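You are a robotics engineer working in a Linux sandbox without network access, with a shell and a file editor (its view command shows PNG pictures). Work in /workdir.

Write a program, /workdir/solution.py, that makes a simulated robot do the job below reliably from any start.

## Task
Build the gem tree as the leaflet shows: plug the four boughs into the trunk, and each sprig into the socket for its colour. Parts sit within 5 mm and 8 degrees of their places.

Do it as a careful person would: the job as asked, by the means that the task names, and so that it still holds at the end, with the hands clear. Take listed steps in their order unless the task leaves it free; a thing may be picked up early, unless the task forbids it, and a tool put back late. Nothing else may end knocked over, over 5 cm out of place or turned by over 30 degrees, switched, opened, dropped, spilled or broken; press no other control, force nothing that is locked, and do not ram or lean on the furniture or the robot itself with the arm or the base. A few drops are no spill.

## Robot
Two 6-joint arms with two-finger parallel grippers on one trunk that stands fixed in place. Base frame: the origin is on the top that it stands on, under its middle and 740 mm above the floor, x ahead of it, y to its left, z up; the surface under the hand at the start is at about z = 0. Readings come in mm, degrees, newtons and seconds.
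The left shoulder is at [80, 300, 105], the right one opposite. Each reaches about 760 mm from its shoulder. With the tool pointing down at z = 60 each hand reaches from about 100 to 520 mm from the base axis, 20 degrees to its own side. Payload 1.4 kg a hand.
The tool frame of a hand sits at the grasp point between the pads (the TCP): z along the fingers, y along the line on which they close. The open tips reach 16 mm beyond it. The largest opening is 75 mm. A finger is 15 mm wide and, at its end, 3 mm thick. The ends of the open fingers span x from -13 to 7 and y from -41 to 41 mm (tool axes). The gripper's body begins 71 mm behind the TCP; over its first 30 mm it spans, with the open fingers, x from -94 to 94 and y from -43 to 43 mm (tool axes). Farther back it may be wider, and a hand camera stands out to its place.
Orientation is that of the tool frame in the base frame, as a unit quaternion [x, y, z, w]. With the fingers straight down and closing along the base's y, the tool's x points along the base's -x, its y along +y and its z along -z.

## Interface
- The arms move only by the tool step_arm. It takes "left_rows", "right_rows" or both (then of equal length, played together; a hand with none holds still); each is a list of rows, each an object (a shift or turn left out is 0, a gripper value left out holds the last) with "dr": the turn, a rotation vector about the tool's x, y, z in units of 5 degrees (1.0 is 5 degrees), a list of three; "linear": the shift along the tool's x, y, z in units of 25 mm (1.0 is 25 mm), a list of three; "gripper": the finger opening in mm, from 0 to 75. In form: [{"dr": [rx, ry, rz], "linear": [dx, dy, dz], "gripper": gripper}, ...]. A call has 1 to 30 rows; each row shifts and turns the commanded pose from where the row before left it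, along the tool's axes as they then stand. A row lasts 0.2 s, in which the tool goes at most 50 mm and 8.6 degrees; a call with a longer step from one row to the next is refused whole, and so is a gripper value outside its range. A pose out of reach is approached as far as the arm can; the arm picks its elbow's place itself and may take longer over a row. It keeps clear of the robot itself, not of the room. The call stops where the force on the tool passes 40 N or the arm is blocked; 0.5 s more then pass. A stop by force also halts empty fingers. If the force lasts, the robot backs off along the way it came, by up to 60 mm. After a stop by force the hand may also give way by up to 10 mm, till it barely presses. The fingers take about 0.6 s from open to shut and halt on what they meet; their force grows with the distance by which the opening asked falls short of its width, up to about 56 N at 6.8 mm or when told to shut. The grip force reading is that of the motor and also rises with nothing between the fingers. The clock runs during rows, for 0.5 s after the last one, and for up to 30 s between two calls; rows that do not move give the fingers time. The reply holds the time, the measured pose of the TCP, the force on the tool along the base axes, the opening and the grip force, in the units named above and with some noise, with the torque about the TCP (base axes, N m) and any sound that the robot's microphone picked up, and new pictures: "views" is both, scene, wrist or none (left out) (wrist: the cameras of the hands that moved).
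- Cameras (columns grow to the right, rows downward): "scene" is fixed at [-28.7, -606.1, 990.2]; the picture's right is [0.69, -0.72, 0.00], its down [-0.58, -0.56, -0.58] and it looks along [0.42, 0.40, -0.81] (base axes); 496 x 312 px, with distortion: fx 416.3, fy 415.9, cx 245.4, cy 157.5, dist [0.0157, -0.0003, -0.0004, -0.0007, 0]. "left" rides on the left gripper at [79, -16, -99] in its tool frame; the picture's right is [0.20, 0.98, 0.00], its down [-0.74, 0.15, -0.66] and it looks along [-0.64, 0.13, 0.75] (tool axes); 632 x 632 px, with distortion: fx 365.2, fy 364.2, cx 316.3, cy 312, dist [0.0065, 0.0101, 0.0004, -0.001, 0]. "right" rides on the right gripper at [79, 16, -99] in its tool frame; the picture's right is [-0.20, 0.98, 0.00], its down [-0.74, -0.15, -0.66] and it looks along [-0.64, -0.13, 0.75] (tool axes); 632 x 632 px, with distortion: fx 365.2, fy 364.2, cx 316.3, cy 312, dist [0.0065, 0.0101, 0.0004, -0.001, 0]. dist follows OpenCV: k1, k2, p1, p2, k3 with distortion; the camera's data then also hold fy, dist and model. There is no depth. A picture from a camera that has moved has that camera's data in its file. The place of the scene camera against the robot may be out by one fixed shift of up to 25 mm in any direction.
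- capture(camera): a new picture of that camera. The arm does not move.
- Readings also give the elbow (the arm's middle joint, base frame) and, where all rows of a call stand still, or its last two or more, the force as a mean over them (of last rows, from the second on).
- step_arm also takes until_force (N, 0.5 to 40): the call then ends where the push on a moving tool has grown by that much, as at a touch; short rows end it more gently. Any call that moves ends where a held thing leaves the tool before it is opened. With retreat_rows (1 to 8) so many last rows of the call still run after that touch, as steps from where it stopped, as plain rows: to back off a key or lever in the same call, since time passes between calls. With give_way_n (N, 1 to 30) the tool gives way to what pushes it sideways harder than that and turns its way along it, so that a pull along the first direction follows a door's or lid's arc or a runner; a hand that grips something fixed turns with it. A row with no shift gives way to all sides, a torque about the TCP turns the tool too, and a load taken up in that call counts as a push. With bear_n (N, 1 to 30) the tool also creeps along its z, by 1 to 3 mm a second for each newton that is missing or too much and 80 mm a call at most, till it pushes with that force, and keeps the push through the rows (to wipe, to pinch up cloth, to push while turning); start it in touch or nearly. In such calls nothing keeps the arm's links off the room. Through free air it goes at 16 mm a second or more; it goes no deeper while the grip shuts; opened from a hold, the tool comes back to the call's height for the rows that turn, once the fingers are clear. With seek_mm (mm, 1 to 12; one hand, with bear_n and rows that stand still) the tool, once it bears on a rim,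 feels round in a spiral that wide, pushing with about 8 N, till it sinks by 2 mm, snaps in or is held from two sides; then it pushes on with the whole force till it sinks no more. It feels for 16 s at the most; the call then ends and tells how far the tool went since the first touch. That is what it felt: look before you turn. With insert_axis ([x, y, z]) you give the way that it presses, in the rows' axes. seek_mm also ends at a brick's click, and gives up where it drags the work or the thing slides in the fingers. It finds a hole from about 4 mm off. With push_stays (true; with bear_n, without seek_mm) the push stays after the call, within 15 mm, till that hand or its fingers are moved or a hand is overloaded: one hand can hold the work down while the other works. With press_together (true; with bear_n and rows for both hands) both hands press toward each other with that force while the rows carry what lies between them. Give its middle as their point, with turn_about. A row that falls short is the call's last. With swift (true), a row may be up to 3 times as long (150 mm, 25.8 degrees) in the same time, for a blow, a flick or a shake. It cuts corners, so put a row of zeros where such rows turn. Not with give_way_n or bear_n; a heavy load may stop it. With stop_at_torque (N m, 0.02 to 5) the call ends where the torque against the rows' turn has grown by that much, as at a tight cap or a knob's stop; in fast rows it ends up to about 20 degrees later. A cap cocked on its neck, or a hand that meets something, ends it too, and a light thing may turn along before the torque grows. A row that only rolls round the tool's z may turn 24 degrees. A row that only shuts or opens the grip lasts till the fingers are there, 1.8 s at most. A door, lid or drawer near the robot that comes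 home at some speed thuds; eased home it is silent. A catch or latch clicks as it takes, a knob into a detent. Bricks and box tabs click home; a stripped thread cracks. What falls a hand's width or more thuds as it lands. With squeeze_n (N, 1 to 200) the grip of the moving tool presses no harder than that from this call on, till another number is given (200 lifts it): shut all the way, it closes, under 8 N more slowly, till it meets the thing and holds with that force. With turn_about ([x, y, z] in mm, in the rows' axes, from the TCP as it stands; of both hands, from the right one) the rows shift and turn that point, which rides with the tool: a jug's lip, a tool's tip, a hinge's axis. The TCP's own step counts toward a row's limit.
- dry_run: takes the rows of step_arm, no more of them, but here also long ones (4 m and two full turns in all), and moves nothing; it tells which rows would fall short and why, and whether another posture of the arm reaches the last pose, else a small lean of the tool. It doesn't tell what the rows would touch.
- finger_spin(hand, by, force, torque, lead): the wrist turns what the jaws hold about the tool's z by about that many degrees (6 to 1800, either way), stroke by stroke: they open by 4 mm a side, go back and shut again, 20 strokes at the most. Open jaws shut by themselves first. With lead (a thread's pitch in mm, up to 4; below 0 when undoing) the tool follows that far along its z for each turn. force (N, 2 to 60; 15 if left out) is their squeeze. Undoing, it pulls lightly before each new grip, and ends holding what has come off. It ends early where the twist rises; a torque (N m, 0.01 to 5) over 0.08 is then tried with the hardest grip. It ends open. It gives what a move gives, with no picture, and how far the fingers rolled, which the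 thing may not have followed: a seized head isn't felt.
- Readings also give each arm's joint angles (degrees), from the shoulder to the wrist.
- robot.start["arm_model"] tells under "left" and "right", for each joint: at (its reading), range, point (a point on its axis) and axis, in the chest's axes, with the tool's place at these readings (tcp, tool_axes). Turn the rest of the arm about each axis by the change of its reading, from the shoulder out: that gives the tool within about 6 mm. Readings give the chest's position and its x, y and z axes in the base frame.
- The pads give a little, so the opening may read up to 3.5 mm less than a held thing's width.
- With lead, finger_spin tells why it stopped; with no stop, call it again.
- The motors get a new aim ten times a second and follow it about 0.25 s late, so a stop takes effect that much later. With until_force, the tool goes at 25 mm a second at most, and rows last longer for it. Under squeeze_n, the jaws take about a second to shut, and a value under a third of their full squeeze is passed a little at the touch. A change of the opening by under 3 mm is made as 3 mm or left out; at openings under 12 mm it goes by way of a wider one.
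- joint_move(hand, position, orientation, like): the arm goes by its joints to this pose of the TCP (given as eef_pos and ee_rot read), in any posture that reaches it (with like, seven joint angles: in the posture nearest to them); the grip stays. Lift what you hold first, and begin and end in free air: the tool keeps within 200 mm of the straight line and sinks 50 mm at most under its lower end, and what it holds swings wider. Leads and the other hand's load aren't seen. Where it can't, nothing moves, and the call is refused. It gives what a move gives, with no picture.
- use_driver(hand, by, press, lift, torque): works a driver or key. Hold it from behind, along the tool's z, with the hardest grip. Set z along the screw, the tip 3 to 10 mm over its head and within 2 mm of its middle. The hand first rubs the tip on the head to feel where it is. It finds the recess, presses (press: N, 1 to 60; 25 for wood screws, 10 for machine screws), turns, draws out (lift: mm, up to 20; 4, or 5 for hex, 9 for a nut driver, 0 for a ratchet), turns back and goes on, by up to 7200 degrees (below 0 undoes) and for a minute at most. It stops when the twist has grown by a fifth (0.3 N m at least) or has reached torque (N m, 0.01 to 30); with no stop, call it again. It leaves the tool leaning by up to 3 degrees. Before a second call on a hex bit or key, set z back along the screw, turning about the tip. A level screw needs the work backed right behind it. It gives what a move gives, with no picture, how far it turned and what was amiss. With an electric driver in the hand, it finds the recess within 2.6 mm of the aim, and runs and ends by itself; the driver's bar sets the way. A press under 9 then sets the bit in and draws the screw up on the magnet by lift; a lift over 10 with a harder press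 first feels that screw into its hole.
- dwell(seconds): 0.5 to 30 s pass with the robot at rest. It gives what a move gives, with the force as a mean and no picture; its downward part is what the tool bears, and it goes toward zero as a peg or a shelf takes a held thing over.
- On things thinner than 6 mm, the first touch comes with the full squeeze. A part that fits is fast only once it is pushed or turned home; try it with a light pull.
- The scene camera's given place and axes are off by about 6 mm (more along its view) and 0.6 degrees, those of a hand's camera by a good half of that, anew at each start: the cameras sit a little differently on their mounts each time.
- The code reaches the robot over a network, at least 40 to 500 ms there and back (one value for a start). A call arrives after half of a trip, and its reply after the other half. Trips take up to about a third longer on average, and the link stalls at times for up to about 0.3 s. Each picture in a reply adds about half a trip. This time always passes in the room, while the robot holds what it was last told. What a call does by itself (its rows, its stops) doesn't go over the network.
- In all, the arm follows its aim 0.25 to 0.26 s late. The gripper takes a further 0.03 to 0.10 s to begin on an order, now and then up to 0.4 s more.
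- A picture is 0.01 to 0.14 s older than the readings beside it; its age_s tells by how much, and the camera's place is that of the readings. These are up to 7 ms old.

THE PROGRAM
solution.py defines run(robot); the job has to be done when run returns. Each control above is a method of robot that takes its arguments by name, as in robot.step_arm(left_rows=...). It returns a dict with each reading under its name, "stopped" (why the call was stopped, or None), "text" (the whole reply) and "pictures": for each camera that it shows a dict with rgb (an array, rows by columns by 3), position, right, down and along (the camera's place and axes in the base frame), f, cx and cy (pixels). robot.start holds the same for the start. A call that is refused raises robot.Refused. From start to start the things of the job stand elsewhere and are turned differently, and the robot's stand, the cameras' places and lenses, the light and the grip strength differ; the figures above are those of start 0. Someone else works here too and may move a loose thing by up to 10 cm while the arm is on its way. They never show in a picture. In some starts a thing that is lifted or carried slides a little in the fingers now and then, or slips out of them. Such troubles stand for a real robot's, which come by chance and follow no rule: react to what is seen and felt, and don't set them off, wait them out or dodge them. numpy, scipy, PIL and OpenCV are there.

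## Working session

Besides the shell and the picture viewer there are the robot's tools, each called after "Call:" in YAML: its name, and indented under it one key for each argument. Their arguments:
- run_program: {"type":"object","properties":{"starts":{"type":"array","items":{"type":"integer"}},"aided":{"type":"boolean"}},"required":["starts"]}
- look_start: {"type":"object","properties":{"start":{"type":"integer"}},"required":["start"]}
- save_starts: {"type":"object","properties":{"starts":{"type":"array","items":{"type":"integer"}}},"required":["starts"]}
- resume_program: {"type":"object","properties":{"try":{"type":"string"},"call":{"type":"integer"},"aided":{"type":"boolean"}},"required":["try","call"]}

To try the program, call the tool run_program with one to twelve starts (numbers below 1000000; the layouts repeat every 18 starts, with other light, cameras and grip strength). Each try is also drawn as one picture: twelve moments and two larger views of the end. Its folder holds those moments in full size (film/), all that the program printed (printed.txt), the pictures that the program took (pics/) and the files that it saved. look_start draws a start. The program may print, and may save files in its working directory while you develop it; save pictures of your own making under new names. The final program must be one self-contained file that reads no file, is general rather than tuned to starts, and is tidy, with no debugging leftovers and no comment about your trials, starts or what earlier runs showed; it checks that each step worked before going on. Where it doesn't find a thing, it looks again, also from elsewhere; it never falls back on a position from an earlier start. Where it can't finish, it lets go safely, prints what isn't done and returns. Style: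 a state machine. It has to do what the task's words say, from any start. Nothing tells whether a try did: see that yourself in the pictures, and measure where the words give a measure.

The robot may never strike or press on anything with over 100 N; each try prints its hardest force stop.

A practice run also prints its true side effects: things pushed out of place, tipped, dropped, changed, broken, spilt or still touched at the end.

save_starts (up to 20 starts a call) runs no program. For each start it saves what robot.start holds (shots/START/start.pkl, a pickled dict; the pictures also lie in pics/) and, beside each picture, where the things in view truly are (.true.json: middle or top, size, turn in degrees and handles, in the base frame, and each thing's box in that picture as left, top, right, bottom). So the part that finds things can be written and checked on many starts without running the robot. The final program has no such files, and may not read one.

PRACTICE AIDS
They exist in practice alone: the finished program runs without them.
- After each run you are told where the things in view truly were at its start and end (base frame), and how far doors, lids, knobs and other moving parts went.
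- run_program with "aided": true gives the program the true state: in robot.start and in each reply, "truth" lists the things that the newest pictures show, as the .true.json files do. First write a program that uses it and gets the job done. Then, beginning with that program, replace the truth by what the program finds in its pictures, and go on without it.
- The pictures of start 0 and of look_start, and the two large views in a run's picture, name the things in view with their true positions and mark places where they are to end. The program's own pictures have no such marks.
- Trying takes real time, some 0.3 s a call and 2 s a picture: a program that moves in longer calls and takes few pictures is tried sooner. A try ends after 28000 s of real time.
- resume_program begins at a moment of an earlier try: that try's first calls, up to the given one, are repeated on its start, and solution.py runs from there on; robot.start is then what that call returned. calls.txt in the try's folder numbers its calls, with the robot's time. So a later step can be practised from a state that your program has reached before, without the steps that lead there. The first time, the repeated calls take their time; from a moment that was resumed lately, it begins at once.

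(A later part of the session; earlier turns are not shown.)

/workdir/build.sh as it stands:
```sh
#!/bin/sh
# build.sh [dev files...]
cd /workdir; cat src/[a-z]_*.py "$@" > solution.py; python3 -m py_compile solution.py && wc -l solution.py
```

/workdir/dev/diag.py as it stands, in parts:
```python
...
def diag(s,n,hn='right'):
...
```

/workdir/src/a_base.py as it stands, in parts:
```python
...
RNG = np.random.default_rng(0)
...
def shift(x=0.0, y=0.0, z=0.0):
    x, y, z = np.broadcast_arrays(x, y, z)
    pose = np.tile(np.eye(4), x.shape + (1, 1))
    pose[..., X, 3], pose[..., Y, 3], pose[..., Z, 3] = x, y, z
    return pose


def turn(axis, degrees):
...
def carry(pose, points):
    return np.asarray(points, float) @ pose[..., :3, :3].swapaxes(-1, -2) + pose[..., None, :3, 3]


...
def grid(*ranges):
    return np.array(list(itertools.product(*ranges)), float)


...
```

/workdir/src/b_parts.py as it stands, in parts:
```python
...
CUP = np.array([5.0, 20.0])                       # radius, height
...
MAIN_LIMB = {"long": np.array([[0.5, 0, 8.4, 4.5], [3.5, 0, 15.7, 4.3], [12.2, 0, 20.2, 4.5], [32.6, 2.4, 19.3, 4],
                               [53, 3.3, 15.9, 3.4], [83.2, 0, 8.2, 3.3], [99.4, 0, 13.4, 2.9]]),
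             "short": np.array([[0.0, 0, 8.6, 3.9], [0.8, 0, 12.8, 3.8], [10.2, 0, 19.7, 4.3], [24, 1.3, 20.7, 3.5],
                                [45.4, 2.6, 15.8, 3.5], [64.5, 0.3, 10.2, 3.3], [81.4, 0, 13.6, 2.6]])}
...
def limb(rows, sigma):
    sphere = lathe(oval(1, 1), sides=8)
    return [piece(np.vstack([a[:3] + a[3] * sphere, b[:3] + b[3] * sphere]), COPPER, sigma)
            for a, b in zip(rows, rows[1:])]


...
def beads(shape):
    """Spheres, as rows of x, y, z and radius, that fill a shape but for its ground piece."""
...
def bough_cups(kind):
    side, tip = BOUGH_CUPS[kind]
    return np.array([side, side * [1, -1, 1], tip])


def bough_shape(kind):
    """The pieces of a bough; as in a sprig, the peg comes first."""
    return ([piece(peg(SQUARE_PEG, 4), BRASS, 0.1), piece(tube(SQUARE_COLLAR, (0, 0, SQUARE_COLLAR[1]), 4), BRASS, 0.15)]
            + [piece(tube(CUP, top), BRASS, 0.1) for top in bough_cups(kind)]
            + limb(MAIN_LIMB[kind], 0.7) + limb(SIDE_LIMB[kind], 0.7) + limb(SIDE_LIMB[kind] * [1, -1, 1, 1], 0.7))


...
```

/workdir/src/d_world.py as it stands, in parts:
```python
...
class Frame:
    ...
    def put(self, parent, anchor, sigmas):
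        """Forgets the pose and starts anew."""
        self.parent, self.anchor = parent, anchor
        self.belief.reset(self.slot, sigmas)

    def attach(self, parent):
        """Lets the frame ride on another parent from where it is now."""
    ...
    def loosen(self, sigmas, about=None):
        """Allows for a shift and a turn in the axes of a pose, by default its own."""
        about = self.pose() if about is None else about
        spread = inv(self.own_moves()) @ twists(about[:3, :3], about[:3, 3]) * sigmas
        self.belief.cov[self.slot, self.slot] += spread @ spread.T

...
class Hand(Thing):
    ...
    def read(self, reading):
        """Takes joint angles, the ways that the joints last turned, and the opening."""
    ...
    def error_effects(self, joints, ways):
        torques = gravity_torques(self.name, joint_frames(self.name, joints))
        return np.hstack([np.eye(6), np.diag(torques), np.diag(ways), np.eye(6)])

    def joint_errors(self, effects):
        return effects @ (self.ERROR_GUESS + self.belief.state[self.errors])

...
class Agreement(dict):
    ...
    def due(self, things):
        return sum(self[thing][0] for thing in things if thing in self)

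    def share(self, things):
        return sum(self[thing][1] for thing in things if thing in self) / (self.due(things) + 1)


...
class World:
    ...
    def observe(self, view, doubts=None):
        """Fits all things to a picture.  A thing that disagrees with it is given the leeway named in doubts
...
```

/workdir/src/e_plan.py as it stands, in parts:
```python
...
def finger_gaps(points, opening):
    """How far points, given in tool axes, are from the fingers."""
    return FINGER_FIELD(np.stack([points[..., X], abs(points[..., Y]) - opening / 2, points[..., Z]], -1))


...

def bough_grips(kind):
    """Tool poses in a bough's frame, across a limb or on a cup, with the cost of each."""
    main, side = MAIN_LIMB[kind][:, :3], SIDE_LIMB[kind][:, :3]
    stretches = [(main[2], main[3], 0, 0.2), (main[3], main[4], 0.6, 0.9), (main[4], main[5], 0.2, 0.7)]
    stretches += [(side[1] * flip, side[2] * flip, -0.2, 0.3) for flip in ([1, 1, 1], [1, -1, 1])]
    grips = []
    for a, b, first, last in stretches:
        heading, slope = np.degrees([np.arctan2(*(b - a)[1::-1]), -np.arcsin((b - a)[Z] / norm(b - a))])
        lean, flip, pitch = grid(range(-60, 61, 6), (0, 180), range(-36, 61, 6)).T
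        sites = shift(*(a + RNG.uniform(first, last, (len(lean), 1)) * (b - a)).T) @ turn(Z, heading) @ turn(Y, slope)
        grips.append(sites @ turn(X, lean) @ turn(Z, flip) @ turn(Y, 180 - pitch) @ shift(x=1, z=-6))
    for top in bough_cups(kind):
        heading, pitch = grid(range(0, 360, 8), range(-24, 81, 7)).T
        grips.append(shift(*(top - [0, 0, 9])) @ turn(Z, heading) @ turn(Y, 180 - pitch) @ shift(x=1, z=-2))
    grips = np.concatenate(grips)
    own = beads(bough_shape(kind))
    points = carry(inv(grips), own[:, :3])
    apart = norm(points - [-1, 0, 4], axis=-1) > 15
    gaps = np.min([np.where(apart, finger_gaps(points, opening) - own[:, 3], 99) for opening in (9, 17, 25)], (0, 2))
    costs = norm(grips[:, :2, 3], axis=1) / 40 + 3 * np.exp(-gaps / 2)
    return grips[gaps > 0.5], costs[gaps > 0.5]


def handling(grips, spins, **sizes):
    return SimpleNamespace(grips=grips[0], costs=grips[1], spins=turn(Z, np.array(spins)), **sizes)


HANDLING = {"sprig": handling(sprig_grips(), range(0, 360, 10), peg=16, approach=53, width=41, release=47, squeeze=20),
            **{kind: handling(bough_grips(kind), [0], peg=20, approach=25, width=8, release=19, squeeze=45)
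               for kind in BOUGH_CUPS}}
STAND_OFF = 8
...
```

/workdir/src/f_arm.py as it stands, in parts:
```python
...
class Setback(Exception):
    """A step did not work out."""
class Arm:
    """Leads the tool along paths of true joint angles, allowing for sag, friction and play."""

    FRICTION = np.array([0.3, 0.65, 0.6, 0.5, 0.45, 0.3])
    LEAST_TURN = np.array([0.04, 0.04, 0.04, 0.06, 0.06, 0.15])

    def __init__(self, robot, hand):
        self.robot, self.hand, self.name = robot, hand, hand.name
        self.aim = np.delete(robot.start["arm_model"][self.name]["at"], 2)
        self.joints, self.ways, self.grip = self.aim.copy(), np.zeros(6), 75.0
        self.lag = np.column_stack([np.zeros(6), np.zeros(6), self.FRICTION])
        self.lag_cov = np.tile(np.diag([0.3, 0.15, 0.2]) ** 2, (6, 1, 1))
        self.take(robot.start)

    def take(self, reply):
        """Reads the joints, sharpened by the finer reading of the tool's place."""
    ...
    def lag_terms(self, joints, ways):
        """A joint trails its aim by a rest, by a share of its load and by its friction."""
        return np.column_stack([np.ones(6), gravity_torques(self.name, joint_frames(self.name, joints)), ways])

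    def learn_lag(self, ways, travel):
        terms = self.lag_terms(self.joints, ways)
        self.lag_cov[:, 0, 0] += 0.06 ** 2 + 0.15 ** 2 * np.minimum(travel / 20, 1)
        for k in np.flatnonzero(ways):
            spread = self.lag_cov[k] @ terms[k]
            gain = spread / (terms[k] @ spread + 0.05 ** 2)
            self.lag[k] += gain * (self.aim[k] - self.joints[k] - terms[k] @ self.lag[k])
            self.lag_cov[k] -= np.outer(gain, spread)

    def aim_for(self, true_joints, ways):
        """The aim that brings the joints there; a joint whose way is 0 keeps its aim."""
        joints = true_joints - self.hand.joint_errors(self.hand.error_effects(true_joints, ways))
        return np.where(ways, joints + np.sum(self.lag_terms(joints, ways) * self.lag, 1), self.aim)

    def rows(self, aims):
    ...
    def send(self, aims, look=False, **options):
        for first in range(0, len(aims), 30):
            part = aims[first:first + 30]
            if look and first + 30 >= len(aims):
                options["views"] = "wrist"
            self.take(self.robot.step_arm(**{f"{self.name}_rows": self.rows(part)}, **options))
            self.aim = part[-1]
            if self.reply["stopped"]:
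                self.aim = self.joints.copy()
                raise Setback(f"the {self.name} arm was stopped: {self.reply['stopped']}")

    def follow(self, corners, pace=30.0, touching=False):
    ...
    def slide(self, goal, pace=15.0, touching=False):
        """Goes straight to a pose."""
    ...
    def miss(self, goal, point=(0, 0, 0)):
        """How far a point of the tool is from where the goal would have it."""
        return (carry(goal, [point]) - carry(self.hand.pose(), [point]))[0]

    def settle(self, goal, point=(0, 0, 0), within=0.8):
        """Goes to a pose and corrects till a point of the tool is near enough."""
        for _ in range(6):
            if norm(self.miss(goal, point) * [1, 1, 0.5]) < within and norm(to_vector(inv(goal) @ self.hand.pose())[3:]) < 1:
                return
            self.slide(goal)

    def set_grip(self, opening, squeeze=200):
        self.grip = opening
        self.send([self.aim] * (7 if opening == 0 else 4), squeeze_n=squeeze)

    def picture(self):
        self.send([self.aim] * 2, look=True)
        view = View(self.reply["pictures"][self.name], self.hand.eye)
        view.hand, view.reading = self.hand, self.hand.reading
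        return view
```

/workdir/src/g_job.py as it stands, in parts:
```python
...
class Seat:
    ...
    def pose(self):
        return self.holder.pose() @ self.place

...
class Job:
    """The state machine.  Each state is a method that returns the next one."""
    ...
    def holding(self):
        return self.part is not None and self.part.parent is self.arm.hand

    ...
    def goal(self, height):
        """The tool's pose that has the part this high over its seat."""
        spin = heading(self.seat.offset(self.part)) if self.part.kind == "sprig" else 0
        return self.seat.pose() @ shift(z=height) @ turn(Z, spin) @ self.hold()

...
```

```bash
cd /workdir; cat src/g_job.py; cat dev/log.py dev/only4.py dev/lib.py dev/show.py dev/simplan.py dev/mv.py
```

```text
# ---------------------------------------------------------------- the job

class Seat:
    """A socket or cup, and the sort of part that the leaflet shows in it."""

    def __init__(self, holder, place, sort):
        self.holder, self.place, self.sort = holder, place, sort
        self.part, self.failures = None, 0

    def pose(self):
        return self.holder.pose() @ self.place

    def offset(self, part):
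        return inv(self.pose()) @ part.pose()


def leaflet_steps(world):
    """The seats of each step of the leaflet, in its order."""
    steps = [[Seat(world.trunk, turn(Z, side) @ shift(*top) @ turn(Z, heading), kind) for side in (0, 180)]
             for kind, top, heading in zip(("long", "short"), TRUNK_SOCKETS, (0, 90))]
    for kind, beside, at_tip in (("long", GREEN, PURPLE), ("short", ORANGE, RED)):
        boughs, cups = [bough for bough in world.boughs if bough.kind == kind], shift(*bough_cups(kind).T)
        steps.append([Seat(bough, cup, beside) for bough in boughs for cup in cups[:2]])
        steps.append([Seat(bough, cups[2], at_tip) for bough in boughs])
    return steps + [[Seat(world.trunk, shift(*TRUNK_TOP), YELLOW)]]


def tilt(pose):
    return angle_between(pose[:3, Z], np.eye(3)[Z])


def heading(pose):
    return np.degrees(np.arctan2(pose[Y, X] - pose[X, Y], pose[X, X] + pose[Y, Y]))


def difference(a, b):
    """How far two poses are apart, a degree counting as a millimetre."""
    return norm(to_vector(inv(a) @ b))


class Job:
    """The state machine.  Each state is a method that returns the next one."""

    SWEEPS = [{"right": (-35, 0, 35, 70), "left": (70, 35, 0)}, {"right": (90, 52, 18, -18, -60), "left": (18, 52, 90)}]
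    LOOKOUT = np.array([0.0, -27, 99, 80, 90, 0])
    PARKED = np.array([-45.0, -38, 92, 79, 90, 0])
    SEAT_TRIES = 6
    SETBACKS = 40

    def __init__(self, robot):
        self.robot, self.world = robot, World()
        self.arms = {hand: Arm(robot, hand) for hand in self.world.hands.values()}
        self.steps = leaflet_steps(self.world)
        self.seats = sum(self.steps, [])
        self.arm = self.arms[self.world.hands["right"]]
        self.part = self.seat = self.grip = None
        self.parked, self.setbacks = set(), 0

    def run(self):
        state = self.survey
        while state:
            try:
                state = state()
            except Setback as setback:
                print(f"{state.__name__}: {setback}")
                self.setbacks += 1
                state = self.recover if self.setbacks < self.SETBACKS else None
        self.report()

    def report(self):
        left = [GEMS.get(seat.sort, seat.sort) + (" sprig" if seat.sort in GEMS else " bough")
                for seat in self.seats if not seat.part]
        print("Not done: " + ", ".join(left) if left else "The gem tree is built.")

    # -------- moving and looking

    def holding(self):
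        return self.part is not None and self.part.parent is self.arm.hand

    def load(self):
        if not self.holding():
            return np.zeros((0, 4))
        return carry_beads(inv(self.arm.hand.pose()) @ self.part.pose(), self.part.beads)

    def room(self):
        return Room(self.world, self.arm.hand)

    def travel(self, goal):
        arm = self.arm
        corners = self.room().route(goal, max(arm.opening, arm.grip), self.load())
        if corners is None:
            raise Setback(f"no free way for the {arm.name} arm")
        self.parked.discard(arm)
        arm.follow(corners)

    def park(self):
        if self.arm not in self.parked:
            self.travel(self.PARKED)
            self.parked.add(self.arm)

    def use(self, hand):
        """Gets the other arm out of the way."""
        for other in self.arms.values():
            if other.hand is not hand:
                self.arm = other
                self.park()
        self.arm = self.arms[hand]

    def look(self, doubts=None):
        view = self.arm.picture()
        seen = self.world.observe(view, doubts)
        seen.view = view
        for base in self.world.bases:
            if base in seen.missing:
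                raise Setback(f"the {base.name} isn't where it was")
        self.world.learn_colours(seen.gems)
        return seen

    def look_at(self, points, distance, earlier, doubts=None):
        """Looks at some points with the hand that can do so best, and notes from where."""
        offers = []
        for hand, arm in self.arms.items():
            cost, joints = plan_look(Room(self.world, hand), points, arm.opening, np.zeros((0, 4)), distance, earlier)
            offers.append((cost + (arm is not self.arm), hand, joints))
        cost, hand, joints = min(offers, key=lambda offer: offer[0])
        if np.isinf(cost):
            raise Setback("no place to look from")
        self.use(hand)
        self.travel(joints)
        earlier.append(hand.camera.pose()[:3, 3])
        return self.look(doubts)

    # -------- states

    def survey(self):
        """Raises the hands and pans their cameras over the table till the trunk and both boards are found."""
        world, views = self.world, []
        for self.arm in self.arms.values():
            start = self.arm.hand.pose()
            rising = [shift(z=lift) @ start @ turn(Y, -lean) for lift, lean in ((25, 3), (75, 15), (120, 26))]
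            self.arm.follow([*self.arm.hand.joints_for(np.array(rising)), self.LOOKOUT])
        for sweep in self.SWEEPS:
            for self.arm in self.arms.values():
                for pan in sweep[self.arm.name]:
                    self.arm.follow([self.LOOKOUT + [pan, 0, 0, 0, 0, 0]])
                    views.append(self.arm.picture())
                self.arm.follow([self.LOOKOUT])
            for base in 2 * world.bases:
                if not base.known():
                    world.find_base(base, views)
            if all(base.known() for base in world.bases):
                break
        else:
            return None
        for view in views:
            world.learn_colours(world.observe(view).gems)
        world.clutter = map_clutter(world, views)
        for arm in self.arms.values():
            arm.take(arm.reply)
        return self.study_trunk

    def study_trunk(self):
        earlier = []
        for _ in range(2):
            self.look_at(np.array([seat.pose()[:3, 3] for seat in self.seats if seat.holder is self.world.trunk]), 210, earlier)
        return self.choose

    def choose(self):
        """Takes the first step that is open, shares out its parts, and begins with the hardest of them."""
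        world, placed = self.world, [seat.part for seat in self.seats]
        for step in self.steps:
            seats = [seat for seat in step if not seat.part and seat.failures < self.SEAT_TRIES
                     and (seat.holder is world.trunk or seat.holder in placed)]
            parts = [part for part in world.things if part.sort == step[0].sort and part.known() and part not in placed]
            if seats and parts:
                break
        else:
            return self.finish
        costs, plans = np.full((len(seats), len(parts)), 1e3), {}
        for hand in self.arms:
            for plan in plan_picks(world, hand, parts, seats):
                pair, cost = (seats.index(plan.seat), parts.index(plan.part)), plan.cost + 1.5 * (hand is not self.arm.hand)
                if cost < costs[pair]:
                    costs[pair], plans[pair] = cost, plan
        pairs = [pair for pair in zip(*linear_sum_assignment(costs)) if pair in plans]
        if not pairs:
            self.seat = seats[0]
            raise Setback(f"no way to plug in a {parts[0].name}")
        plan = plans[max(pairs, key=costs.__getitem__)]
        self.part, self.seat, self.grip, self.way = plan.part, plan.seat, plan.grip, HANDLING[plan.part.kind]
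        self.use(plan.hand)
        return self.reach

    def reach(self):
        """Hovers over the part and makes sure of it."""
        arm, part, planned = self.arm, self.part, self.part.pose()
        arm.grip = self.way.approach
        self.travel(self.room().raised(arm.hand.joints_for(planned @ self.grip), 55))
        self.look()
        if difference(planned, part.pose()) > 15 or part.sort != self.seat.sort:
            return self.choose
        return self.grasp

    def grasp(self):
        arm, part, way, hovered = self.arm, self.part, self.way, self.part.pose()
        arm.slide(shift(z=way.peg + STAND_OFF) @ hovered @ self.grip)
        arm.slide(shift(z=4) @ hovered @ self.grip, 8)
        self.look()
        if difference(hovered, part.pose()) > 8 or norm(arm.miss(part.pose() @ self.grip)) > 12:
            raise Setback(f"the fingers aren't at the {part.name}")
        arm.settle(part.pose() @ self.grip)
        arm.set_grip(0, way.squeeze)
        if abs(arm.opening - way.width) > 6:
            raise Setback(f"the fingers didn't take the {part.name}")
        part.attach(arm.hand)
        part.loosen([0.7, 0.7, 0.7, 1.5, 2, 1.5], arm.hand.pose())
        part.plugged = False
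        arm.slide(shift(z=way.peg + STAND_OFF) @ arm.hand.pose(), 6, touching=True)
        return self.bring

    def watch_load(self):
        """Looks, allowing for the part having slid in the fingers."""
        self.part.loosen([0.3, 0.1, 0.3, 0.3, 0.6, 0.3], self.arm.hand.pose())
        seen = self.look({self.part: [3, 3, 3, 8, 8, 8]})
        if self.part in seen.missing or abs(self.arm.opening - self.way.width) > 6:
            raise Setback(f"the {self.part.name} isn't in the fingers as it was")

    def hold(self):
        """The tool's pose in the frame of the part that it holds."""
        return inv(self.part.pose()) @ self.arm.hand.pose()

    def bring(self):
        """Carries the part high over its seat, looks, and comes down to a little above it."""
        way = self.way
        top = max(carry_beads(thing.pose(), thing.beads)[:, 2:].sum(1).max() for thing in self.world.family(self.world.trunk))
        for lift in (top + 15 - self.seat.pose()[Z, 3], 0):
            room = self.room()
            poses, costs = place_costs(room, self.part, self.seat.pose(), self.hold()[None])
            joints = self.arm.hand.joints_for(shift(z=way.peg + STAND_OFF) @ poses[0])
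            costs = costs[0] + np.nan_to_num(norm(joints - self.arm.hand.joints(), axis=1)) / 150
            if np.isinf(costs.min()):
                raise Setback(f"the {self.part.name} can't be plugged in as it is held")
            self.travel(room.raised(joints[costs.argmin()], max(lift - STAND_OFF, 20)))
            before = inv(self.seat.pose()) @ self.part.pose()
            self.watch_load()
        return self.align if difference(before, self.seat.offset(self.part)) < 12 else self.bring

    def goal(self, height):
        """The tool's pose that has the part this high over its seat."""
        spin = heading(self.seat.offset(self.part)) if self.part.kind == "sprig" else 0
        return self.seat.pose() @ shift(z=height) @ turn(Z, spin) @ self.hold()

    def align(self):
        """Brings the peg's tip just over the mouth, by sight."""
        arm, over = self.arm, self.way.peg + 3.5
        for attempt in range(6):
            tip = carry(inv(self.hold()), [(0, 0, -self.way.peg)])[0]
            arm.settle(self.goal(over), tip, 0.6)
            self.watch_load()
            miss, apart = arm.miss(self.goal(over), tip), difference(arm.hand.pose(), self.goal(over))
            if apart > 12:
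                return self.bring
            if norm(miss[:2]) < 0.8 + 0.1 * attempt and apart < 3:
                return self.plug
        raise Setback(f"the {self.part.name} can't be lined up")

    def plug(self):
        arm, way = self.arm, self.way
        inside = self.goal(way.peg - 8)
        arm.slide(inside, 4, touching=True)
        if arm.miss(inside)[Z] < -4.5:
            self.watch_load()
            raise Setback(f"the {self.part.name} stands on the rim")
        for beyond in (3, 7, 11):
            arm.slide(self.goal(-beyond), 5, touching=True)
            self.part.loosen([0.5, 0.5, 1.5, 1, 1, 1])
            self.watch_load()
            offset = self.seat.offset(self.part)
            if norm(offset[:2, 3]) > 3.5:
                break
            if offset[Z, 3] < 2:
                return self.release
        raise Setback(f"the {self.part.name} didn't go home")

    def release(self):
        arm, part, seat = self.arm, self.part, self.seat
        seated = arm.hand.pose()
        arm.set_grip(self.way.release)
        self.world.plug(part, seat.holder, seat.place)
        seat.part = part
        arm.slide(shift(z=self.way.peg + STAND_OFF) @ seated, 8, touching=True)
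        arm.follow([self.room().raised(arm.hand.joints(), 25)])
        seen = self.look({part: [1, 1, 6, 4, 4, 4]})
        if part in seen.missing or seat.offset(part)[Z, 3] > 3.5:
            seat.part = None
            raise Setback(f"the {part.name} isn't seated")
        return self.choose

    def recover(self):
        arm = self.arm
        if self.seat:
            self.seat.failures += 1
        if self.holding() and self.seat.failures < self.SEAT_TRIES and abs(arm.opening - self.way.width) < 6:
            height = self.seat.offset(self.part)[Z, 3]
            if height < self.way.peg + STAND_OFF:
                arm.slide(shift(z=self.way.peg + STAND_OFF - height) @ arm.hand.pose(), 6, touching=True)
            return self.bring
        return None

    def finish(self):
        for self.arm in self.arms.values():
            self.park()


def run(robot):
    Job(robot).run()


import pickle,time
np.set_printoptions(precision=1,suppress=True,linewidth=200)
LOG=open('log.txt','w');T0=time.time();JOB=[]
def L(*a): print(*a,file=LOG,flush=True)
def _snap(W): return dict(belief=W.belief.save(),things=[(None if t.parent is None else 'table' if t.parent is W.table else t.parent.name if isinstance(t.parent,Hand) else W.things.index(t.parent),t.anchor,t.plugged,t.sort) for t in W.things],readings={n:h.reading for n,h in W.hands.items()},casts={n:list(h.eye.casts) for n,h in W.hands.items()})
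_init=Job.__init__
def _i(self,robot): _init(self,robot);JOB.append(self)
Job.__init__=_i
_pic=Arm.picture
def _p(self):
    v=_pic(self);_p.n=v.n=getattr(_p,'n',0)+1;j=JOB[0];p=dict(self.reply['pictures'][self.name]);p['rgb']=cv2.imencode('.png',np.ascontiguousarray(p['rgb']))[1]
    pickle.dump(dict(hand=self.name,pic=p,reading=self.hand.reading,t=self.reply['t'],snap=_snap(j.world),part=j.world.things.index(j.part) if j.part else None,truth=self.reply.get('truth')),open(f'shot{_p.n:03d}.pkl','wb'));return v
Arm.picture=_p
_obs=World.observe
def _o(self,view,doubts=None):
    j=JOB[0];st=[t.pose() if t.known() else None for t in self.things];a=_obs(self,view,doubts);p=j.part
    pickle.dump(dict(snap=_snap(self)),open(f'after{view.n:03d}.pkl','wb'))
    x=f'   pic {view.n} all {a.share(self.things):.2f}/{a.due(self.things):.0f}'+''.join(f' MISSING {t.name}' for t in a.missing)
    x+=''.join(f' MOVED {t.name} {difference(s,t.pose()):.0f}' for t,s in zip(self.things,st) if s is not None and t.known() and t in self.bases+[p] and difference(s,t.pose())>4)
    if p and p.known():
        x+=f' part {a.share([p]):.2f}/{a.due([p]):.0f}'
        if j.holding() or j.seat.part is p:
            o=j.seat.offset(p);x+=f' holder {a.share([j.seat.holder]):.2f}/{a.due([j.seat.holder]):.0f} tip {carry(o,[(0,0,-j.way.peg)])[0]} rot {to_vector(turn(Z,-heading(o)*(p.kind=="sprig"))@o)[3:]}'
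            if j.holding(): x+=f' slid {to_vector(inv(j.grip)@j.hold())}'
        else: x+=f' off {to_vector(inv(p.pose()@j.grip)@j.arm.hand.pose())}'
    L(x);return a
World.observe=_o
_sl=Arm.slide
def _s(self,goal,*a,**k):
    _sl(self,goal,*a,**k);L('     slide miss',self.miss(goal),'F',self.force)
Arm.slide=_s
_send=Arm.send;MOVES=[]
def _sd(self,aims,*a,**k):
    j0=self.joints.copy()
    try: _send(self,aims,*a,**k)
    finally:
        MOVES.append(dict(hand=self.name,aims=np.array(aims),before=j0,after=self.joints.copy(),lag=self.lag.copy(),force=self.force,state=STATE[0],t=self.reply['t']));pickle.dump(MOVES,open('moves.pkl','wb'))
Arm.send=_sd;STATE=['']
def _wrap(f):
    def g(self):
        STATE[0]=f.__name__
        L(f'{f.__name__} t={self.arm.reply["t"]:.0f} real={time.time()-T0:.0f} {self.arm.name} open {self.arm.opening}'+(f' {self.part.name} grip {self.grip[:3,3]} tilt {180-tilt(self.grip):.0f}' if f.__name__=='reach' else ''))
        if f.__name__=='choose': pickle.dump(self.world.clutter.distances.astype(np.float32),open('clutter.pkl','wb'))
        try: return f(self)
        except Setback as e: L('  SETBACK',e);raise
    g.__name__=f.__name__;return g
for _n in 'survey study_trunk choose reach grasp bring align plug release recover finish search_base search_part inspect put_down'.split():
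    if hasattr(Job,_n): setattr(Job,_n,_wrap(getattr(Job,_n)))
_ls=leaflet_steps
def leaflet_steps(w): return _ls(w)[:3]
Job.SETBACKS=4
import glob,pickle,sys,time
for _f in sorted(glob.glob('/workdir/src/[a-z]_*.py')): exec(compile(open(_f).read(),_f,'exec'),globals())
np.set_printoptions(precision=2,suppress=True,linewidth=170)
def load1(f):
    s=pickle.load(open(f,'rb'))
    if s['pic']['rgb'].ndim<3: s['pic']['rgb']=cv2.imdecode(s['pic']['rgb'],1)
    return s
def load(d): return [load1(f) for f in sorted(glob.glob(d+'/shot*.pkl'))]
def rundir(r): return glob.glob(f'/workdir/runs/{int(str(r).split(":")[0]):03d}_start'+(str(r).split(":")[1] if ':' in str(r) else '*'))[0]
def unsnap(sn):
    W=World();W.belief.restore(sn['belief'])
    for t,(p,a,pl,so) in zip(W.things,sn['things']):
        t.parent=None if p is None else W.table if p=='table' else W.hands[p] if isinstance(p,str) else W.things[p];t.anchor,t.plugged,t.sort=a,pl,so
        if so in GEMS: t.shape[-1].material=so
    for n,h in W.hands.items(): h.read(sn['readings'][n]);h.eye.casts=list(sn['casts'][n])
    return W
def moment(r,n,after=True):
    d=rundir(r);s=load1(f'{d}/shot{n:03d}.pkl');import os
    W=unsnap(pickle.load(open(f'{d}/after{n:03d}.pkl','rb'))['snap'] if after and os.path.exists(f'{d}/after{n:03d}.pkl') else s['snap'])
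    if os.path.exists(d+'/clutter.pkl'): W.clutter=Field((-150,-1000,0),(900,800,380),12);W.clutter.distances=pickle.load(open(d+'/clutter.pkl','rb'))
    return W,mkview(s,W),(W.things[s['part']] if s['part'] is not None else None),s
def sheet(ims,cols,name='a'):
    H=max(i.shape[0] for i in ims);W=max(i.shape[1] for i in ims)
    ims=[cv2.copyMakeBorder(i,0,H-i.shape[0],0,W-i.shape[1],0) for i in ims]
    while len(ims)%cols: ims.append(ims[0]*0)
    cv2.imwrite(f'/workdir/v/{name}.png',np.vstack([np.hstack(ims[i:i+cols]) for i in range(0,len(ims),cols)]))
def draw(sk,crop=None,size=800,label='',reach=0):
    x0,y0,w=crop or (0,0,632);k=size/w
    im=cv2.warpAffine(sk.view.rgb[:,:,::-1],np.array([[-k,0,size-1+k*x0],[0,-k,size-1+k*y0]]),(size,size),flags=cv2.INTER_CUBIC)
    col=[(255,255,0)]*len(sk.pixels)
    if reach and len(sk.pixels):
        r,f=sk.find_edges(reach);col=[(0,255,0) if a and abs(b)<1 else (0,255,255) if a else (255,0,255) for a,b in zip(f,r)]
    for p,c in zip(sk.pixels,col):
        q=size-1-k*(p-[x0,y0]);cv2.circle(im,(int(q[0]*8),int(q[1]*8)),7,c,-1,cv2.LINE_AA,3)
    cv2.putText(im,label,(5,18),0,.55,(0,255,255),1);return im
def mkview(s,W):
    v=View(s['pic'],W.hands[s['hand']].eye);v.hand=W.hands[s['hand']];v.reading=s['reading'];return v
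def xyh(t): p=t.pose();return np.r_[p[:3,3],np.degrees(np.arctan2(p[1,0],p[0,0]))].round(1)
def plot(series,w=480,h=300,label=''):
    im=np.full((h,w,3),255,np.uint8);P=np.vstack([np.c_[x,y] for x,y in series]);lo,hi=P.min(0),P.max(0)+1e-9
    for (x,y),c in zip(series,[(200,0,0),(0,0,220),(0,150,0),(0,0,0)]*3):
        q=((np.c_[x,y]-lo)/(hi-lo)*[w-30,30-h]+[15,h-15]).astype(np.int32);cv2.polylines(im,[q],False,c,1,cv2.LINE_AA)
        for p in q: cv2.circle(im,tuple(int(v) for v in p),2,c,-1)
    cv2.putText(im,f'{label} x {lo[0]:.1f}..{hi[0]:.1f} y {lo[1]:.2f}..{hi[1]:.2f}',(5,12),0,.45,(0,0,0));return im
from lib import *
r=sys.argv[1];ims=[];crop=None;size=500;after=True;raw=False
for a in sys.argv[2:]:
    if a=='z': crop=(200,130,260);continue
    if a=='f': crop=None;continue
    if a=='b': after=not after;continue
    if a=='raw': raw=not raw;continue
    if a[0]=='s': size=int(a[1:]);continue
    W,v,p,s=moment(r,int(a),after);sk=Matcher(v,W.things).draw()
    if raw: sk.pixels=sk.pixels[:0]
    ims.append(draw(sk,crop,size,a,4))
sheet(ims,min(len(ims),1600//size))
from lib import *
from layouts import L
from col import COL
def mk(s):
    tr,b,sp=L[s];W=World();Z6=np.zeros(6);t=tr[0]
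    W.trunk.put(W.table,shift(*t['centre'][:2])@turn(Z,t['yaw']),Z6)
    l=[x for x in b if 'long' in x['name']][0];yaw=l['yaw']+90;R=turn(Z,yaw)[:2,:2]
    ls=np.array([x['centre'][:2] for x in b if 'long' in x['name']]);ss=np.array([x['centre'][:2] for x in b if 'short' in x['name']])
    c=ls.mean(0)+R@[40.9,0] if len(ls)==2 else ss.mean(0)-R@[40.9,0]
    W.bough_board.put(W.table,shift(*c)@turn(Z,yaw),Z6)
    y=[x for x in sp if 'yellow' in x['name']][0];W.sprig_board.put(W.table,shift(*y['centre'][:2])@turn(Z,y['yaw']+90),Z6)
    for p,ij in zip(W.sprigs,SPRIG_HOLES): p.colour=COL[ij]
    F=Field((-150,-1000,0),(900,800,380),12);C=F.cells;x0=max(t['centre'][0]+105,y['centre'][0]+165)
    solid=(abs(C[...,1]-t['centre'][1]-130)<210)&(C[...,0]>x0)&(C[...,2]<np.minimum(60+1.8*(C[...,0]-x0),300))
    solid|=(abs(C[...,1]-y['centre'][1]-220)<85)&(abs(C[...,0]-370)<100)&(C[...,2]<100)
    W.clutter=F.fill(solid)
    for h in W.hands.values(): setq(h,park(h))
    return W
def park(h): return solve_joints(h.name,shift(250,-300*SIDE[h.name],310)@turn(Y,140))+[-50,0,0,0,0,0]
def setq(h,q,o=50): h.read(SimpleNamespace(joints=q-h.joint_errors(h.error_effects(q,np.zeros(6))),ways=np.zeros(6),opening=o))
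def seats(W):
    out=[]
    for kind,top,a in (('long',TRUNK_SOCKETS[0],0),('short',TRUNK_SOCKETS[1],90)):
        out.append((kind,[(W.trunk,turn(Z,f)@shift(*top)@turn(Z,a)) for f in (0,180)]))
    for kind,cs in (('long',(GREEN,PURPLE)),('short',(ORANGE,RED))):
        B=[b for b in W.boughs if b.kind==kind];c=bough_cups(kind)
        out+=[(cs[0],[(b,shift(*t)) for b in B for t in c[:2]]),(cs[1],[(b,shift(*c[2])) for b in B])]
    return out+[(YELLOW,[(W.trunk,shift(*TRUNK_TOP))])]
def sim(s,verbose=False):
    W=mk(s);done=[];out=[];t0=time.time();nr=0
    for what,ss in seats(W):
        while ss:
            parts=[p for p in W.boughs+W.sprigs if p not in done and what in(p.kind,getattr(p,'colour',0))];SS=[h.pose()@x for h,x in ss]
            PP=sum([plan_picks(W,h,parts,SS) for h in W.hands.values()],[])
            if not PP: out.append('XX');p=parts[0];k=0
            else:
                best={}
                for P in sorted(PP,key=lambda p:-p.cost): best[P.seat]=P
                P=max(best.values(),key=lambda p:p.cost);k=P.seat;S=SS[k]
                p,h=P.part,P.hand;way=HANDLING[p.kind];room=Room(W,h);G=p.pose()@P.grip
                po,co=place_costs(Room(W,h,p),p,S,P.grip[None]);Pl=po[0,co[0].argmin()]
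                q1=room.raised(h.joints_for(G),50);r1=room.route(q1,way.approach,np.zeros((0,4)));setq(h,q1)
                room=Room(W,h,p);q2=h.joints_for(shift(z=way.peg+STAND_OFF)@Pl);r2=room.route(q2,way.width,carry_beads(inv(P.grip),p.beads))
                out.append(f"{h.name[0]}{P.cost:.0f}"+('!' if r1 is None else '')+('?' if r2 is None else ''))
                if verbose or P.cost>13: print(s,what,h.name,round(P.cost,1),P.grip[:3,3].round(),angle_between(G[:3,2],np.array([0,0,-1])).round(),h.joints_for(G).round(),h.joints_for(Pl).round(),room.clearance(h.joints_for(G)[None],way.approach).round(),room.clearance(h.joints_for(Pl)[None],way.release).round())
                for o in W.hands.values(): setq(o,park(o))
            W.plug(p,*ss.pop(k));done.append(p)
    print(s,' '.join(out),round(time.time()-t0),flush=True)
if __name__=='__main__':
    for s in sys.argv[1:]: sim(int(s),len(sys.argv)==2)
from lib import *
M=pickle.load(open(rundir(sys.argv[1])+'/moves.pkl','rb'));a,b=int(sys.argv[2]),int(sys.argv[3])
np.set_printoptions(formatter={'float':lambda x:f'{x:5.2f}'})
last={}
for i,m in enumerate(M):
    pa=last.get(m['hand'],m['aims'][0]);last[m['hand']]=m['aims'][-1]
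    if a<=i<b: print(i,m['hand'][0],m['state'][:5],len(m['aims']),'daim',np.clip(m['aims'][-1]-pa,-9,9),'moved',np.clip(m['after']-m['before'],-9,9),'lag',m['aims'][-1]-m['after'])
print(M[min(b,len(M))-1]['lag'].T)
```

```bash
cd /workdir; python3 - <<'E'
import re
p='src/e_plan.py';s=open(p).read()
a=s.index('def bough_grips');b=s.index('def handling')
s=s[:a]+'''def bough_grips(kind):
    """Tool poses in a bough's frame, across its main limb or on a cup, with the cost of each."""
    rows, grips, radii = MAIN_LIMB[kind], [], []
    for k, first, last in ((2, -0.1, 0.25), (3, 0.5, 1), (4, 0.1, 0.8)):
        along = rows[k + 1, :3] - rows[k, :3]
        heading, slope = np.degrees([np.arctan2(along[Y], along[X]), -np.arcsin(along[Z] / norm(along))])
        lean, flip, pitch = grid(range(-60, 61, 5), (0, 180), range(-36, 61, 5)).T
        sites = rows[k] + RNG.uniform(first, last, (len(lean), 1)) * (rows[k + 1] - rows[k])
        grips += list(shift(*sites[:, :3].T) @ turn(Z, heading) @ turn(Y, slope) @ turn(X, lean) @ turn(Z, flip)
                      @ turn(Y, 180 - pitch) @ shift(x=1, z=-6))
        radii += list(sites[:, 3])
    for top in bough_cups(kind):
        heading, pitch = grid(range(0, 360, 8), range(-24, 81, 7)).T
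        grips += list(shift(*(top - [0, 0, 9])) @ turn(Z, heading) @ turn(Y, 180 - pitch) @ shift(x=1, z=-2))
        radii += [CUP[0]] * len(pitch)
    grips, radii, own = np.array(grips), np.array(radii)[:, None], beads(bough_shape(kind))
    points = carry(inv(grips), own[:, :3])
    jutting = abs(points[..., Y]) + own[:, 3] > radii + 1.2
    gaps = np.min([np.where(jutting, finger_gaps(points, 2 * radii + more) - own[:, 3], 99) for more in (0, 8, 16)], (0, 2))
    costs = norm(grips[:, :2, 3], axis=1) / 40 + 5 * np.exp(-gaps / 2)
    return grips[gaps > 1], costs[gaps > 1]


'''+s[b:]
open(p,'w').write(s)
E
grep -n "open" runs/008*/log.txt | head -20
cd dev; python3 - <<'E'
from lib import *
for k in ('long','short'):
    w=HANDLING[k];g=w.grips;site=carry(g,[(-1,0,6)])[:,0]
    print(k,len(g))
    for name,m in [('near',(site[:,0]<20)),('mid',(site[:,0]>20)&(site[:,0]<56)&(abs(site[:,1])<8)&(site[:,2]<22)),('far',(site[:,0]>=56)&(site[:,2]<16.5)),('sidecup',abs(site[:,1])>20),('tip',(site[:,0]>70)&(site[:,2]>17))]:
        print(name,m.sum(),'cam tipside',(g[m][:,0,0]>0).sum(),'cost',np.percentile(w.costs[m],[0,50,100]) if m.any() else '')
E
```

```text
1:survey t=0 real=0 right open 74.9
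9:study_trunk t=40 real=36 left open 74.9
12:choose t=79 real=53 right open 74.9
13:reach t=79 real=54 right open 74.9 long bough grip [12.1  1.2 25.7] tilt 15
15:grasp t=89 real=59 right open 25.2
26:bring t=103 real=69 right open 8.6
29:recover t=113 real=84 right open 9.9
30:bring t=113 real=84 right open 9.9
33:recover t=116 real=89 right open 9.9
34:bring t=116 real=89 right open 9.9
37:recover t=119 real=98 right open 9.9
38:bring t=119 real=98 right open 9.9
long 1569
near 67 cam tipside 34 cost [0.39 1.18 3.29]
mid 4 cam tipside 4 cost [3.81 3.94 4.07]
far 16 cam tipside 8 cost [2.51 3.36 4.52]
sidecup 1130 cam tipside 554 cost [1.51 2.22 4.57]
tip 352 cam tipside 174 cost [2.44 3.1  5.47]
short 1672
near 51 cam tipside 29 cost [0.76 1.93 3.18]
mid 12 cam tipside 8 cost [2.62 3.6  4.26]
far 1 cam tipside 1 cost [4.16 4.16 4.16]
sidecup 1242 cam tipside 606 cost [1.18 1.84 4.25]
tip 366 cam tipside 181 cost [2.03 2.82 5.14]
```

```bash
cd /workdir; python3 - <<'E'
p='src/e_plan.py';s=open(p).read()
s=s.replace('''    jutting = abs(points[..., Y]) + own[:, 3] > radii + 1.2
''','''    main = cdist(own, beads(limb(rows, None))).min(1) == 0
    jutting = abs(points[..., Y]) + own[:, 3] > radii + np.where(main, 3, 1)
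''')
open(p,'w').write(s)
E
cd dev; python3 - <<'E'
from lib import *
for k in ('long','short'):
    w=HANDLING[k];g=w.grips;site=carry(g,[(-1,0,6)])[:,0]
    print(k,len(g))
    for name,m in [('near',(site[:,0]<20)),('mid',(site[:,0]>20)&(site[:,0]<56)&(abs(site[:,1])<8)&(site[:,2]<22)),('far',(site[:,0]>=56)&(site[:,2]<16.5)),('sidecup',abs(site[:,1])>20),('tip',(site[:,0]>70)&(site[:,2]>17))]:
        print(name,m.sum(),'cam tipside',(g[m][:,0,0]>0).sum(),'cost',np.percentile(w.costs[m],[0,50,100]) if m.any() else '')
E
grep -i "open" ../runs/006*/printed.txt | head
```

```text
long 1778
near 192 cam tipside 111 cost [0.33 1.18 3.36]
mid 5 cam tipside 5 cost [3.28 3.67 4.07]
far 21 cam tipside 12 cost [2.12 3.21 4.52]
sidecup 1114 cam tipside 544 cost [1.51 2.24 4.57]
tip 446 cam tipside 224 cost [2.44 3.04 5.46]
short 1763
near 125 cam tipside 78 cost [0.76 1.93 3.22]
mid 16 cam tipside 12 cost [2.01 3.38 4.26]
far 1 cam tipside 1 cost [4.16 4.16 4.16]
sidecup 1226 cam tipside 598 cost [1.18 1.84 4.25]
tip 395 cam tipside 194 cost [2.03 2.57 5.14]
 l 13.4 [340.6  258.99  47.73] cmd-meas [-1.12 -0.01 -3.54] F [ 0.09 -0.05  0.66] open 54.0 0.1  []
shut l 16.0 [340.51 259.79  46.8 ] cmd-meas [-1.02 -0.41 -3.04] F [-0.21 -0.08  0.85] open 40.8 18.5  []
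lift l 17.9 [340.28 260.41  47.13] cmd-meas [-1.12 -0.81  0.76] F [ 0.1  0.3 -0.1] open 40.8 18.2  []
lift l 18.9 [340.14 259.07  48.26] cmd-meas [-0.62 -0.01  3.56] F [ 0.4 -0.6  0. ] open 40.8 18.5  []
lift l 19.7 [340.26 259.55  50.5 ] cmd-meas [-0.92 -0.31  5.36] F [-0.3  0.1 -1.7] open 40.8 18.0  []
lift l 20.5 [340.34 259.82  54.38] cmd-meas [-1.02 -0.91  5.76] F [ 1.1  0.6 -0.9] open 40.8 18.4  []
lift l 21.3 [339.92 260.11  58.21] cmd-meas [-0.62 -0.71  5.76] F [-0.6  0.2 -0.3] open 40.8 18.1  []
lift l 22.1 [339.34 259.99  62.04] cmd-meas [-0.02 -1.21  5.56] F [ 0.7 -0.5 -1.6] open 40.8 18.5  []
lift l 22.9 [336.73 260.71  65.33] cmd-meas [ 2.68 -1.51  6.66] F [-0.2 -0.2 -1.8] open 40.8 18.3  []
lift l 23.7 [337.6  260.28  69.18] cmd-meas [ 1.78 -1.51  6.56] F [-0.3  0.  -0.5] open 40.8 18.1  []
```

```bash
cd /workdir; python3 - <<'E'
p='src/f_arm.py';s=open(p).read()
s=s.replace('''    FRICTION = np.array([0.3, 0.65, 0.6, 0.5, 0.45, 0.3])
    LEAST_TURN = np.array([0.04, 0.04, 0.04, 0.06, 0.06, 0.15])
''','''    FRICTION = np.array([0.25, 0.5, 0.4, 0.45, 0.4, 0.35])
    LEAST_TURN = np.array([0.08, 0.08, 0.08, 0.15, 0.15, 0.3])
''')
s=s.replace('''np.diag([0.3, 0.15, 0.2]) ** 2''','''np.diag([0.25, 0.15, 0.15]) ** 2''')
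s=s.replace('''        self.lag_cov[:, 0, 0] += 0.06 ** 2 + 0.15 ** 2 * np.minimum(travel / 20, 1)
        for k in np.flatnonzero(ways):
            spread = self.lag_cov[k] @ terms[k]
            gain = spread / (terms[k] @ spread + 0.05 ** 2)
''','''        self.lag_cov[:, 0, 0] += 0.025 ** 2 + 0.08 ** 2 * np.minimum(travel / 30, 1)
        for k in np.flatnonzero(travel > 0.5):
            spread = self.lag_cov[k] @ terms[k]
            gain = spread / (terms[k] @ spread + 0.18 ** 2)
''')
s=s.replace('''        """The aim that brings the joints there; a joint whose way is 0 keeps its aim."""
        joints = true_joints - self.hand.joint_errors(self.hand.error_effects(true_joints, ways))
        return np.where(ways, joints + np.sum(self.lag_terms(joints, ways) * self.lag, 1), self.aim)
''','''        """The aim that brings the joints there; a joint whose way is 0 is left at ease where it is."""
        joints = np.where(ways, true_joints - self.hand.joint_errors(self.hand.error_effects(true_joints, ways)), self.joints)
        return joints + np.sum(self.lag_terms(joints, ways) * self.lag, 1)
''')
s=s.replace('''            self.take(self.robot.step_arm(**{f"{self.name}_rows": self.rows(part)}, **options))
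''','''            try:
                self.take(self.robot.step_arm(**{f"{self.name}_rows": self.rows(part)}, **options))
            except self.robot.Refused as refusal:
                raise Setback(f"a move of the {self.name} arm was refused: {refusal}") from None
''')
s=s.replace('''                self.aim = self.joints.copy()
''','''                self.aim = self.joints.copy()
                self.lag_cov[:, 0, 0] += 0.4 ** 2
''')
s=s.replace('''within=0.8):
        """Goes to a pose and corrects till a point of the tool is near enough."""
        for _ in range(6):''','''within=1.1):
        """Goes to a pose and corrects till a point of the tool is near enough."""
        for _ in range(6):''')
open(p,'w').write(s)
p='src/e_plan.py';s=open(p).read()
s=s.replace("release=47, squeeze=20)","release=47, light=12, firm=20)").replace("release=19, squeeze=45)","release=19, light=12, firm=45)")
open(p,'w').write(s)
p='src/g_job.py';s=open(p).read()
a=s.index('        arm.set_grip(0, way.squeeze)');b=s.index('    def watch_load')
s=s[:a]+'''        arm.set_grip(0, way.light)
        if abs(arm.opening - way.width) > 5:
            raise Setback(f"the fingers didn't take the {part.name}")
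        return self.lift

    def lift(self):
        """Draws the part out with a light grip, makes sure that its holder stayed down, and grips it firmly."""
        arm, part, way = self.arm, self.part, self.way
        holder, hole, taken = part.parent, part.anchor, arm.hand.pose()
        part.attach(arm.hand)
        part.loosen([0.7, 0.7, 0.7, 1.5, 2, 1.5], taken)
        part.plugged = False
        clear = shift(z=way.peg + STAND_OFF) @ taken
        arm.slide(clear, 6, touching=True)
        seen = self.world.observe(arm.picture(), {part: [3, 3, 3, 8, 8, 8]})
        if seen.due([holder]) > 10 and seen.share([holder]) < 0.4 and arm.miss(clear)[Z] > 2:
            arm.slide(taken, 6, touching=True)
            part.put(holder, hole, self.world.IN_HOLE[part.kind])
            part.plugged = True
            raise Setback(f"the {part.name} jams in the {holder.name}")
        arm.set_grip(0, way.firm)
        part.loosen([0.5, 0.3, 0.5, 1.5, 1, 1.5], arm.hand.pose())
        return self.bring

'''+s[b:]
s=s.replace("arm.settle(self.goal(over), tip, 0.6)","arm.settle(self.goal(over), tip, 0.9)").replace("norm(miss[:2]) < 0.8 + 0.1 * attempt","norm(miss[:2]) < 1.1 + 0.1 * attempt")
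a=s.index('            return self.bring\n        return None');b=s.index('    def finish')
s=s[:a]+'''            return self.bring
        if not self.holding() and self.part:
            arm.set_grip(self.way.approach)
            arm.slide(shift(z=self.way.peg + STAND_OFF) @ arm.hand.pose(), 6, touching=True)
            return self.choose
        return None

'''+s[b:]
open(p,'w').write(s)
p='dev/log.py';s=open(p).read()
s=s.replace("reach grasp bring","reach grasp lift bring")
open(p,'w').write(s)
E
cat > dev/only4.py <<'E'
_ls=leaflet_steps
def leaflet_steps(w): return _ls(w)[:3]
Job.SETBACKS=5
E
./build.sh dev/log.py dev/only4.py
```

```text
1692 solution.py
```

Call:
run_program:
  starts: [0]

```text
start 0: the program ran to its end; ended at 380 s after 194 calls; force stops 0; side effects: gem green1 is still touched; picture: runs/011_start0/film.png
truly, at the start (base frame, mm): copper trunk on its stone middle [401.0, -200.0, 100.0], turned -106.0 degrees; long copper bough middle [362.0, -435.0, 36.0], turned -97.0 degrees; long copper bough middle [525.0, -455.0, 36.0], turned -97.0 degrees; short copper bough middle [443.0, -447.0, 37.0], turned 83.0 degrees; short copper bough middle [606.0, -467.0, 37.0], turned 83.0 degrees; yellow citrine sprig middle [246.0, 62.0, 36.0], turned -102.0 degrees; purple amethyst sprig middle [126.0, 87.0, 36.0], turned -102.0 degrees; green aventurine sprig middle [305.0, 50.0, 36.0], turned -102.0 degrees; green aventurine sprig middle [174.0, 16.0, 36.0], turned -102.0 degrees; purple amethyst sprig middle [377.0, 96.0, 36.0], turned -102.0 degrees; green aventurine sprig middle [198.0, 134.0, 36.0], turned -102.0 degrees; green aventurine sprig middle [233.0, 4.0, 36.0], turned -102.0 degrees; red garnet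 sprig middle [365.0, 37.0, 36.0], turned -102.0 degrees; orange carnelian sprig middle [114.0, 29.0, 36.0], turned -102.0 degrees; orange carnelian sprig middle [318.0, 109.0, 36.0], turned -102.0 degrees; red garnet sprig middle [186.0, 75.0, 36.0], turned -102.0 degrees
truly, at the end (base frame, mm): copper trunk on its stone middle [401.0, -200.0, 100.0], turned -106.0 degrees; long copper bough middle [380.0, -267.0, 110.0], turned -106.0 degrees; long copper bough middle [419.0, -126.0, 109.0], turned 74.0 degrees; short copper bough middle [462.0, -214.0, 153.0], turned -16.0 degrees; short copper bough middle [338.0, -179.0, 153.0], turned 164.0 degrees; purple amethyst sprig middle [126.0, 87.0, 36.0], turned -102.0 degrees; green aventurine sprig middle [394.0, -109.0, 172.0], turned 162.0 degrees; purple amethyst sprig middle [377.0, 96.0, 36.0], turned -102.0 degrees; green aventurine sprig middle [198.0, 134.0, 36.0], turned -102.0 degrees; red garnet sprig middle [365.0, 37.0, 36.0], turned -102.0 degrees; orange carnelian sprig middle [114.0, 29.0, 36.0], turned -102.0 degrees; orange carnelian sprig middle [317.0, 109.0, 36.0], turned -102.0 degrees; red garnet sprig middle [186.0, 75.0, 36.0], turned -102.0 degrees; orange carnelian sprig middle [258.0, 121.0, 36.0], turned -102.0 degrees; leaflet middle [638.0, -14.0, 133.0], turned -90.0 degrees; sprig block middle [245.0, 62.0, 11.0], turned -102.0 degrees
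plug: the long bough stands on the rim
plug: the long bough stands on the rim
plug: the green sprig stands on the rim
plug: the green sprig stands on the rim
plug: the green sprig stands on the rim
Not done: green sprig, green sprig, green sprig, green sprig
```

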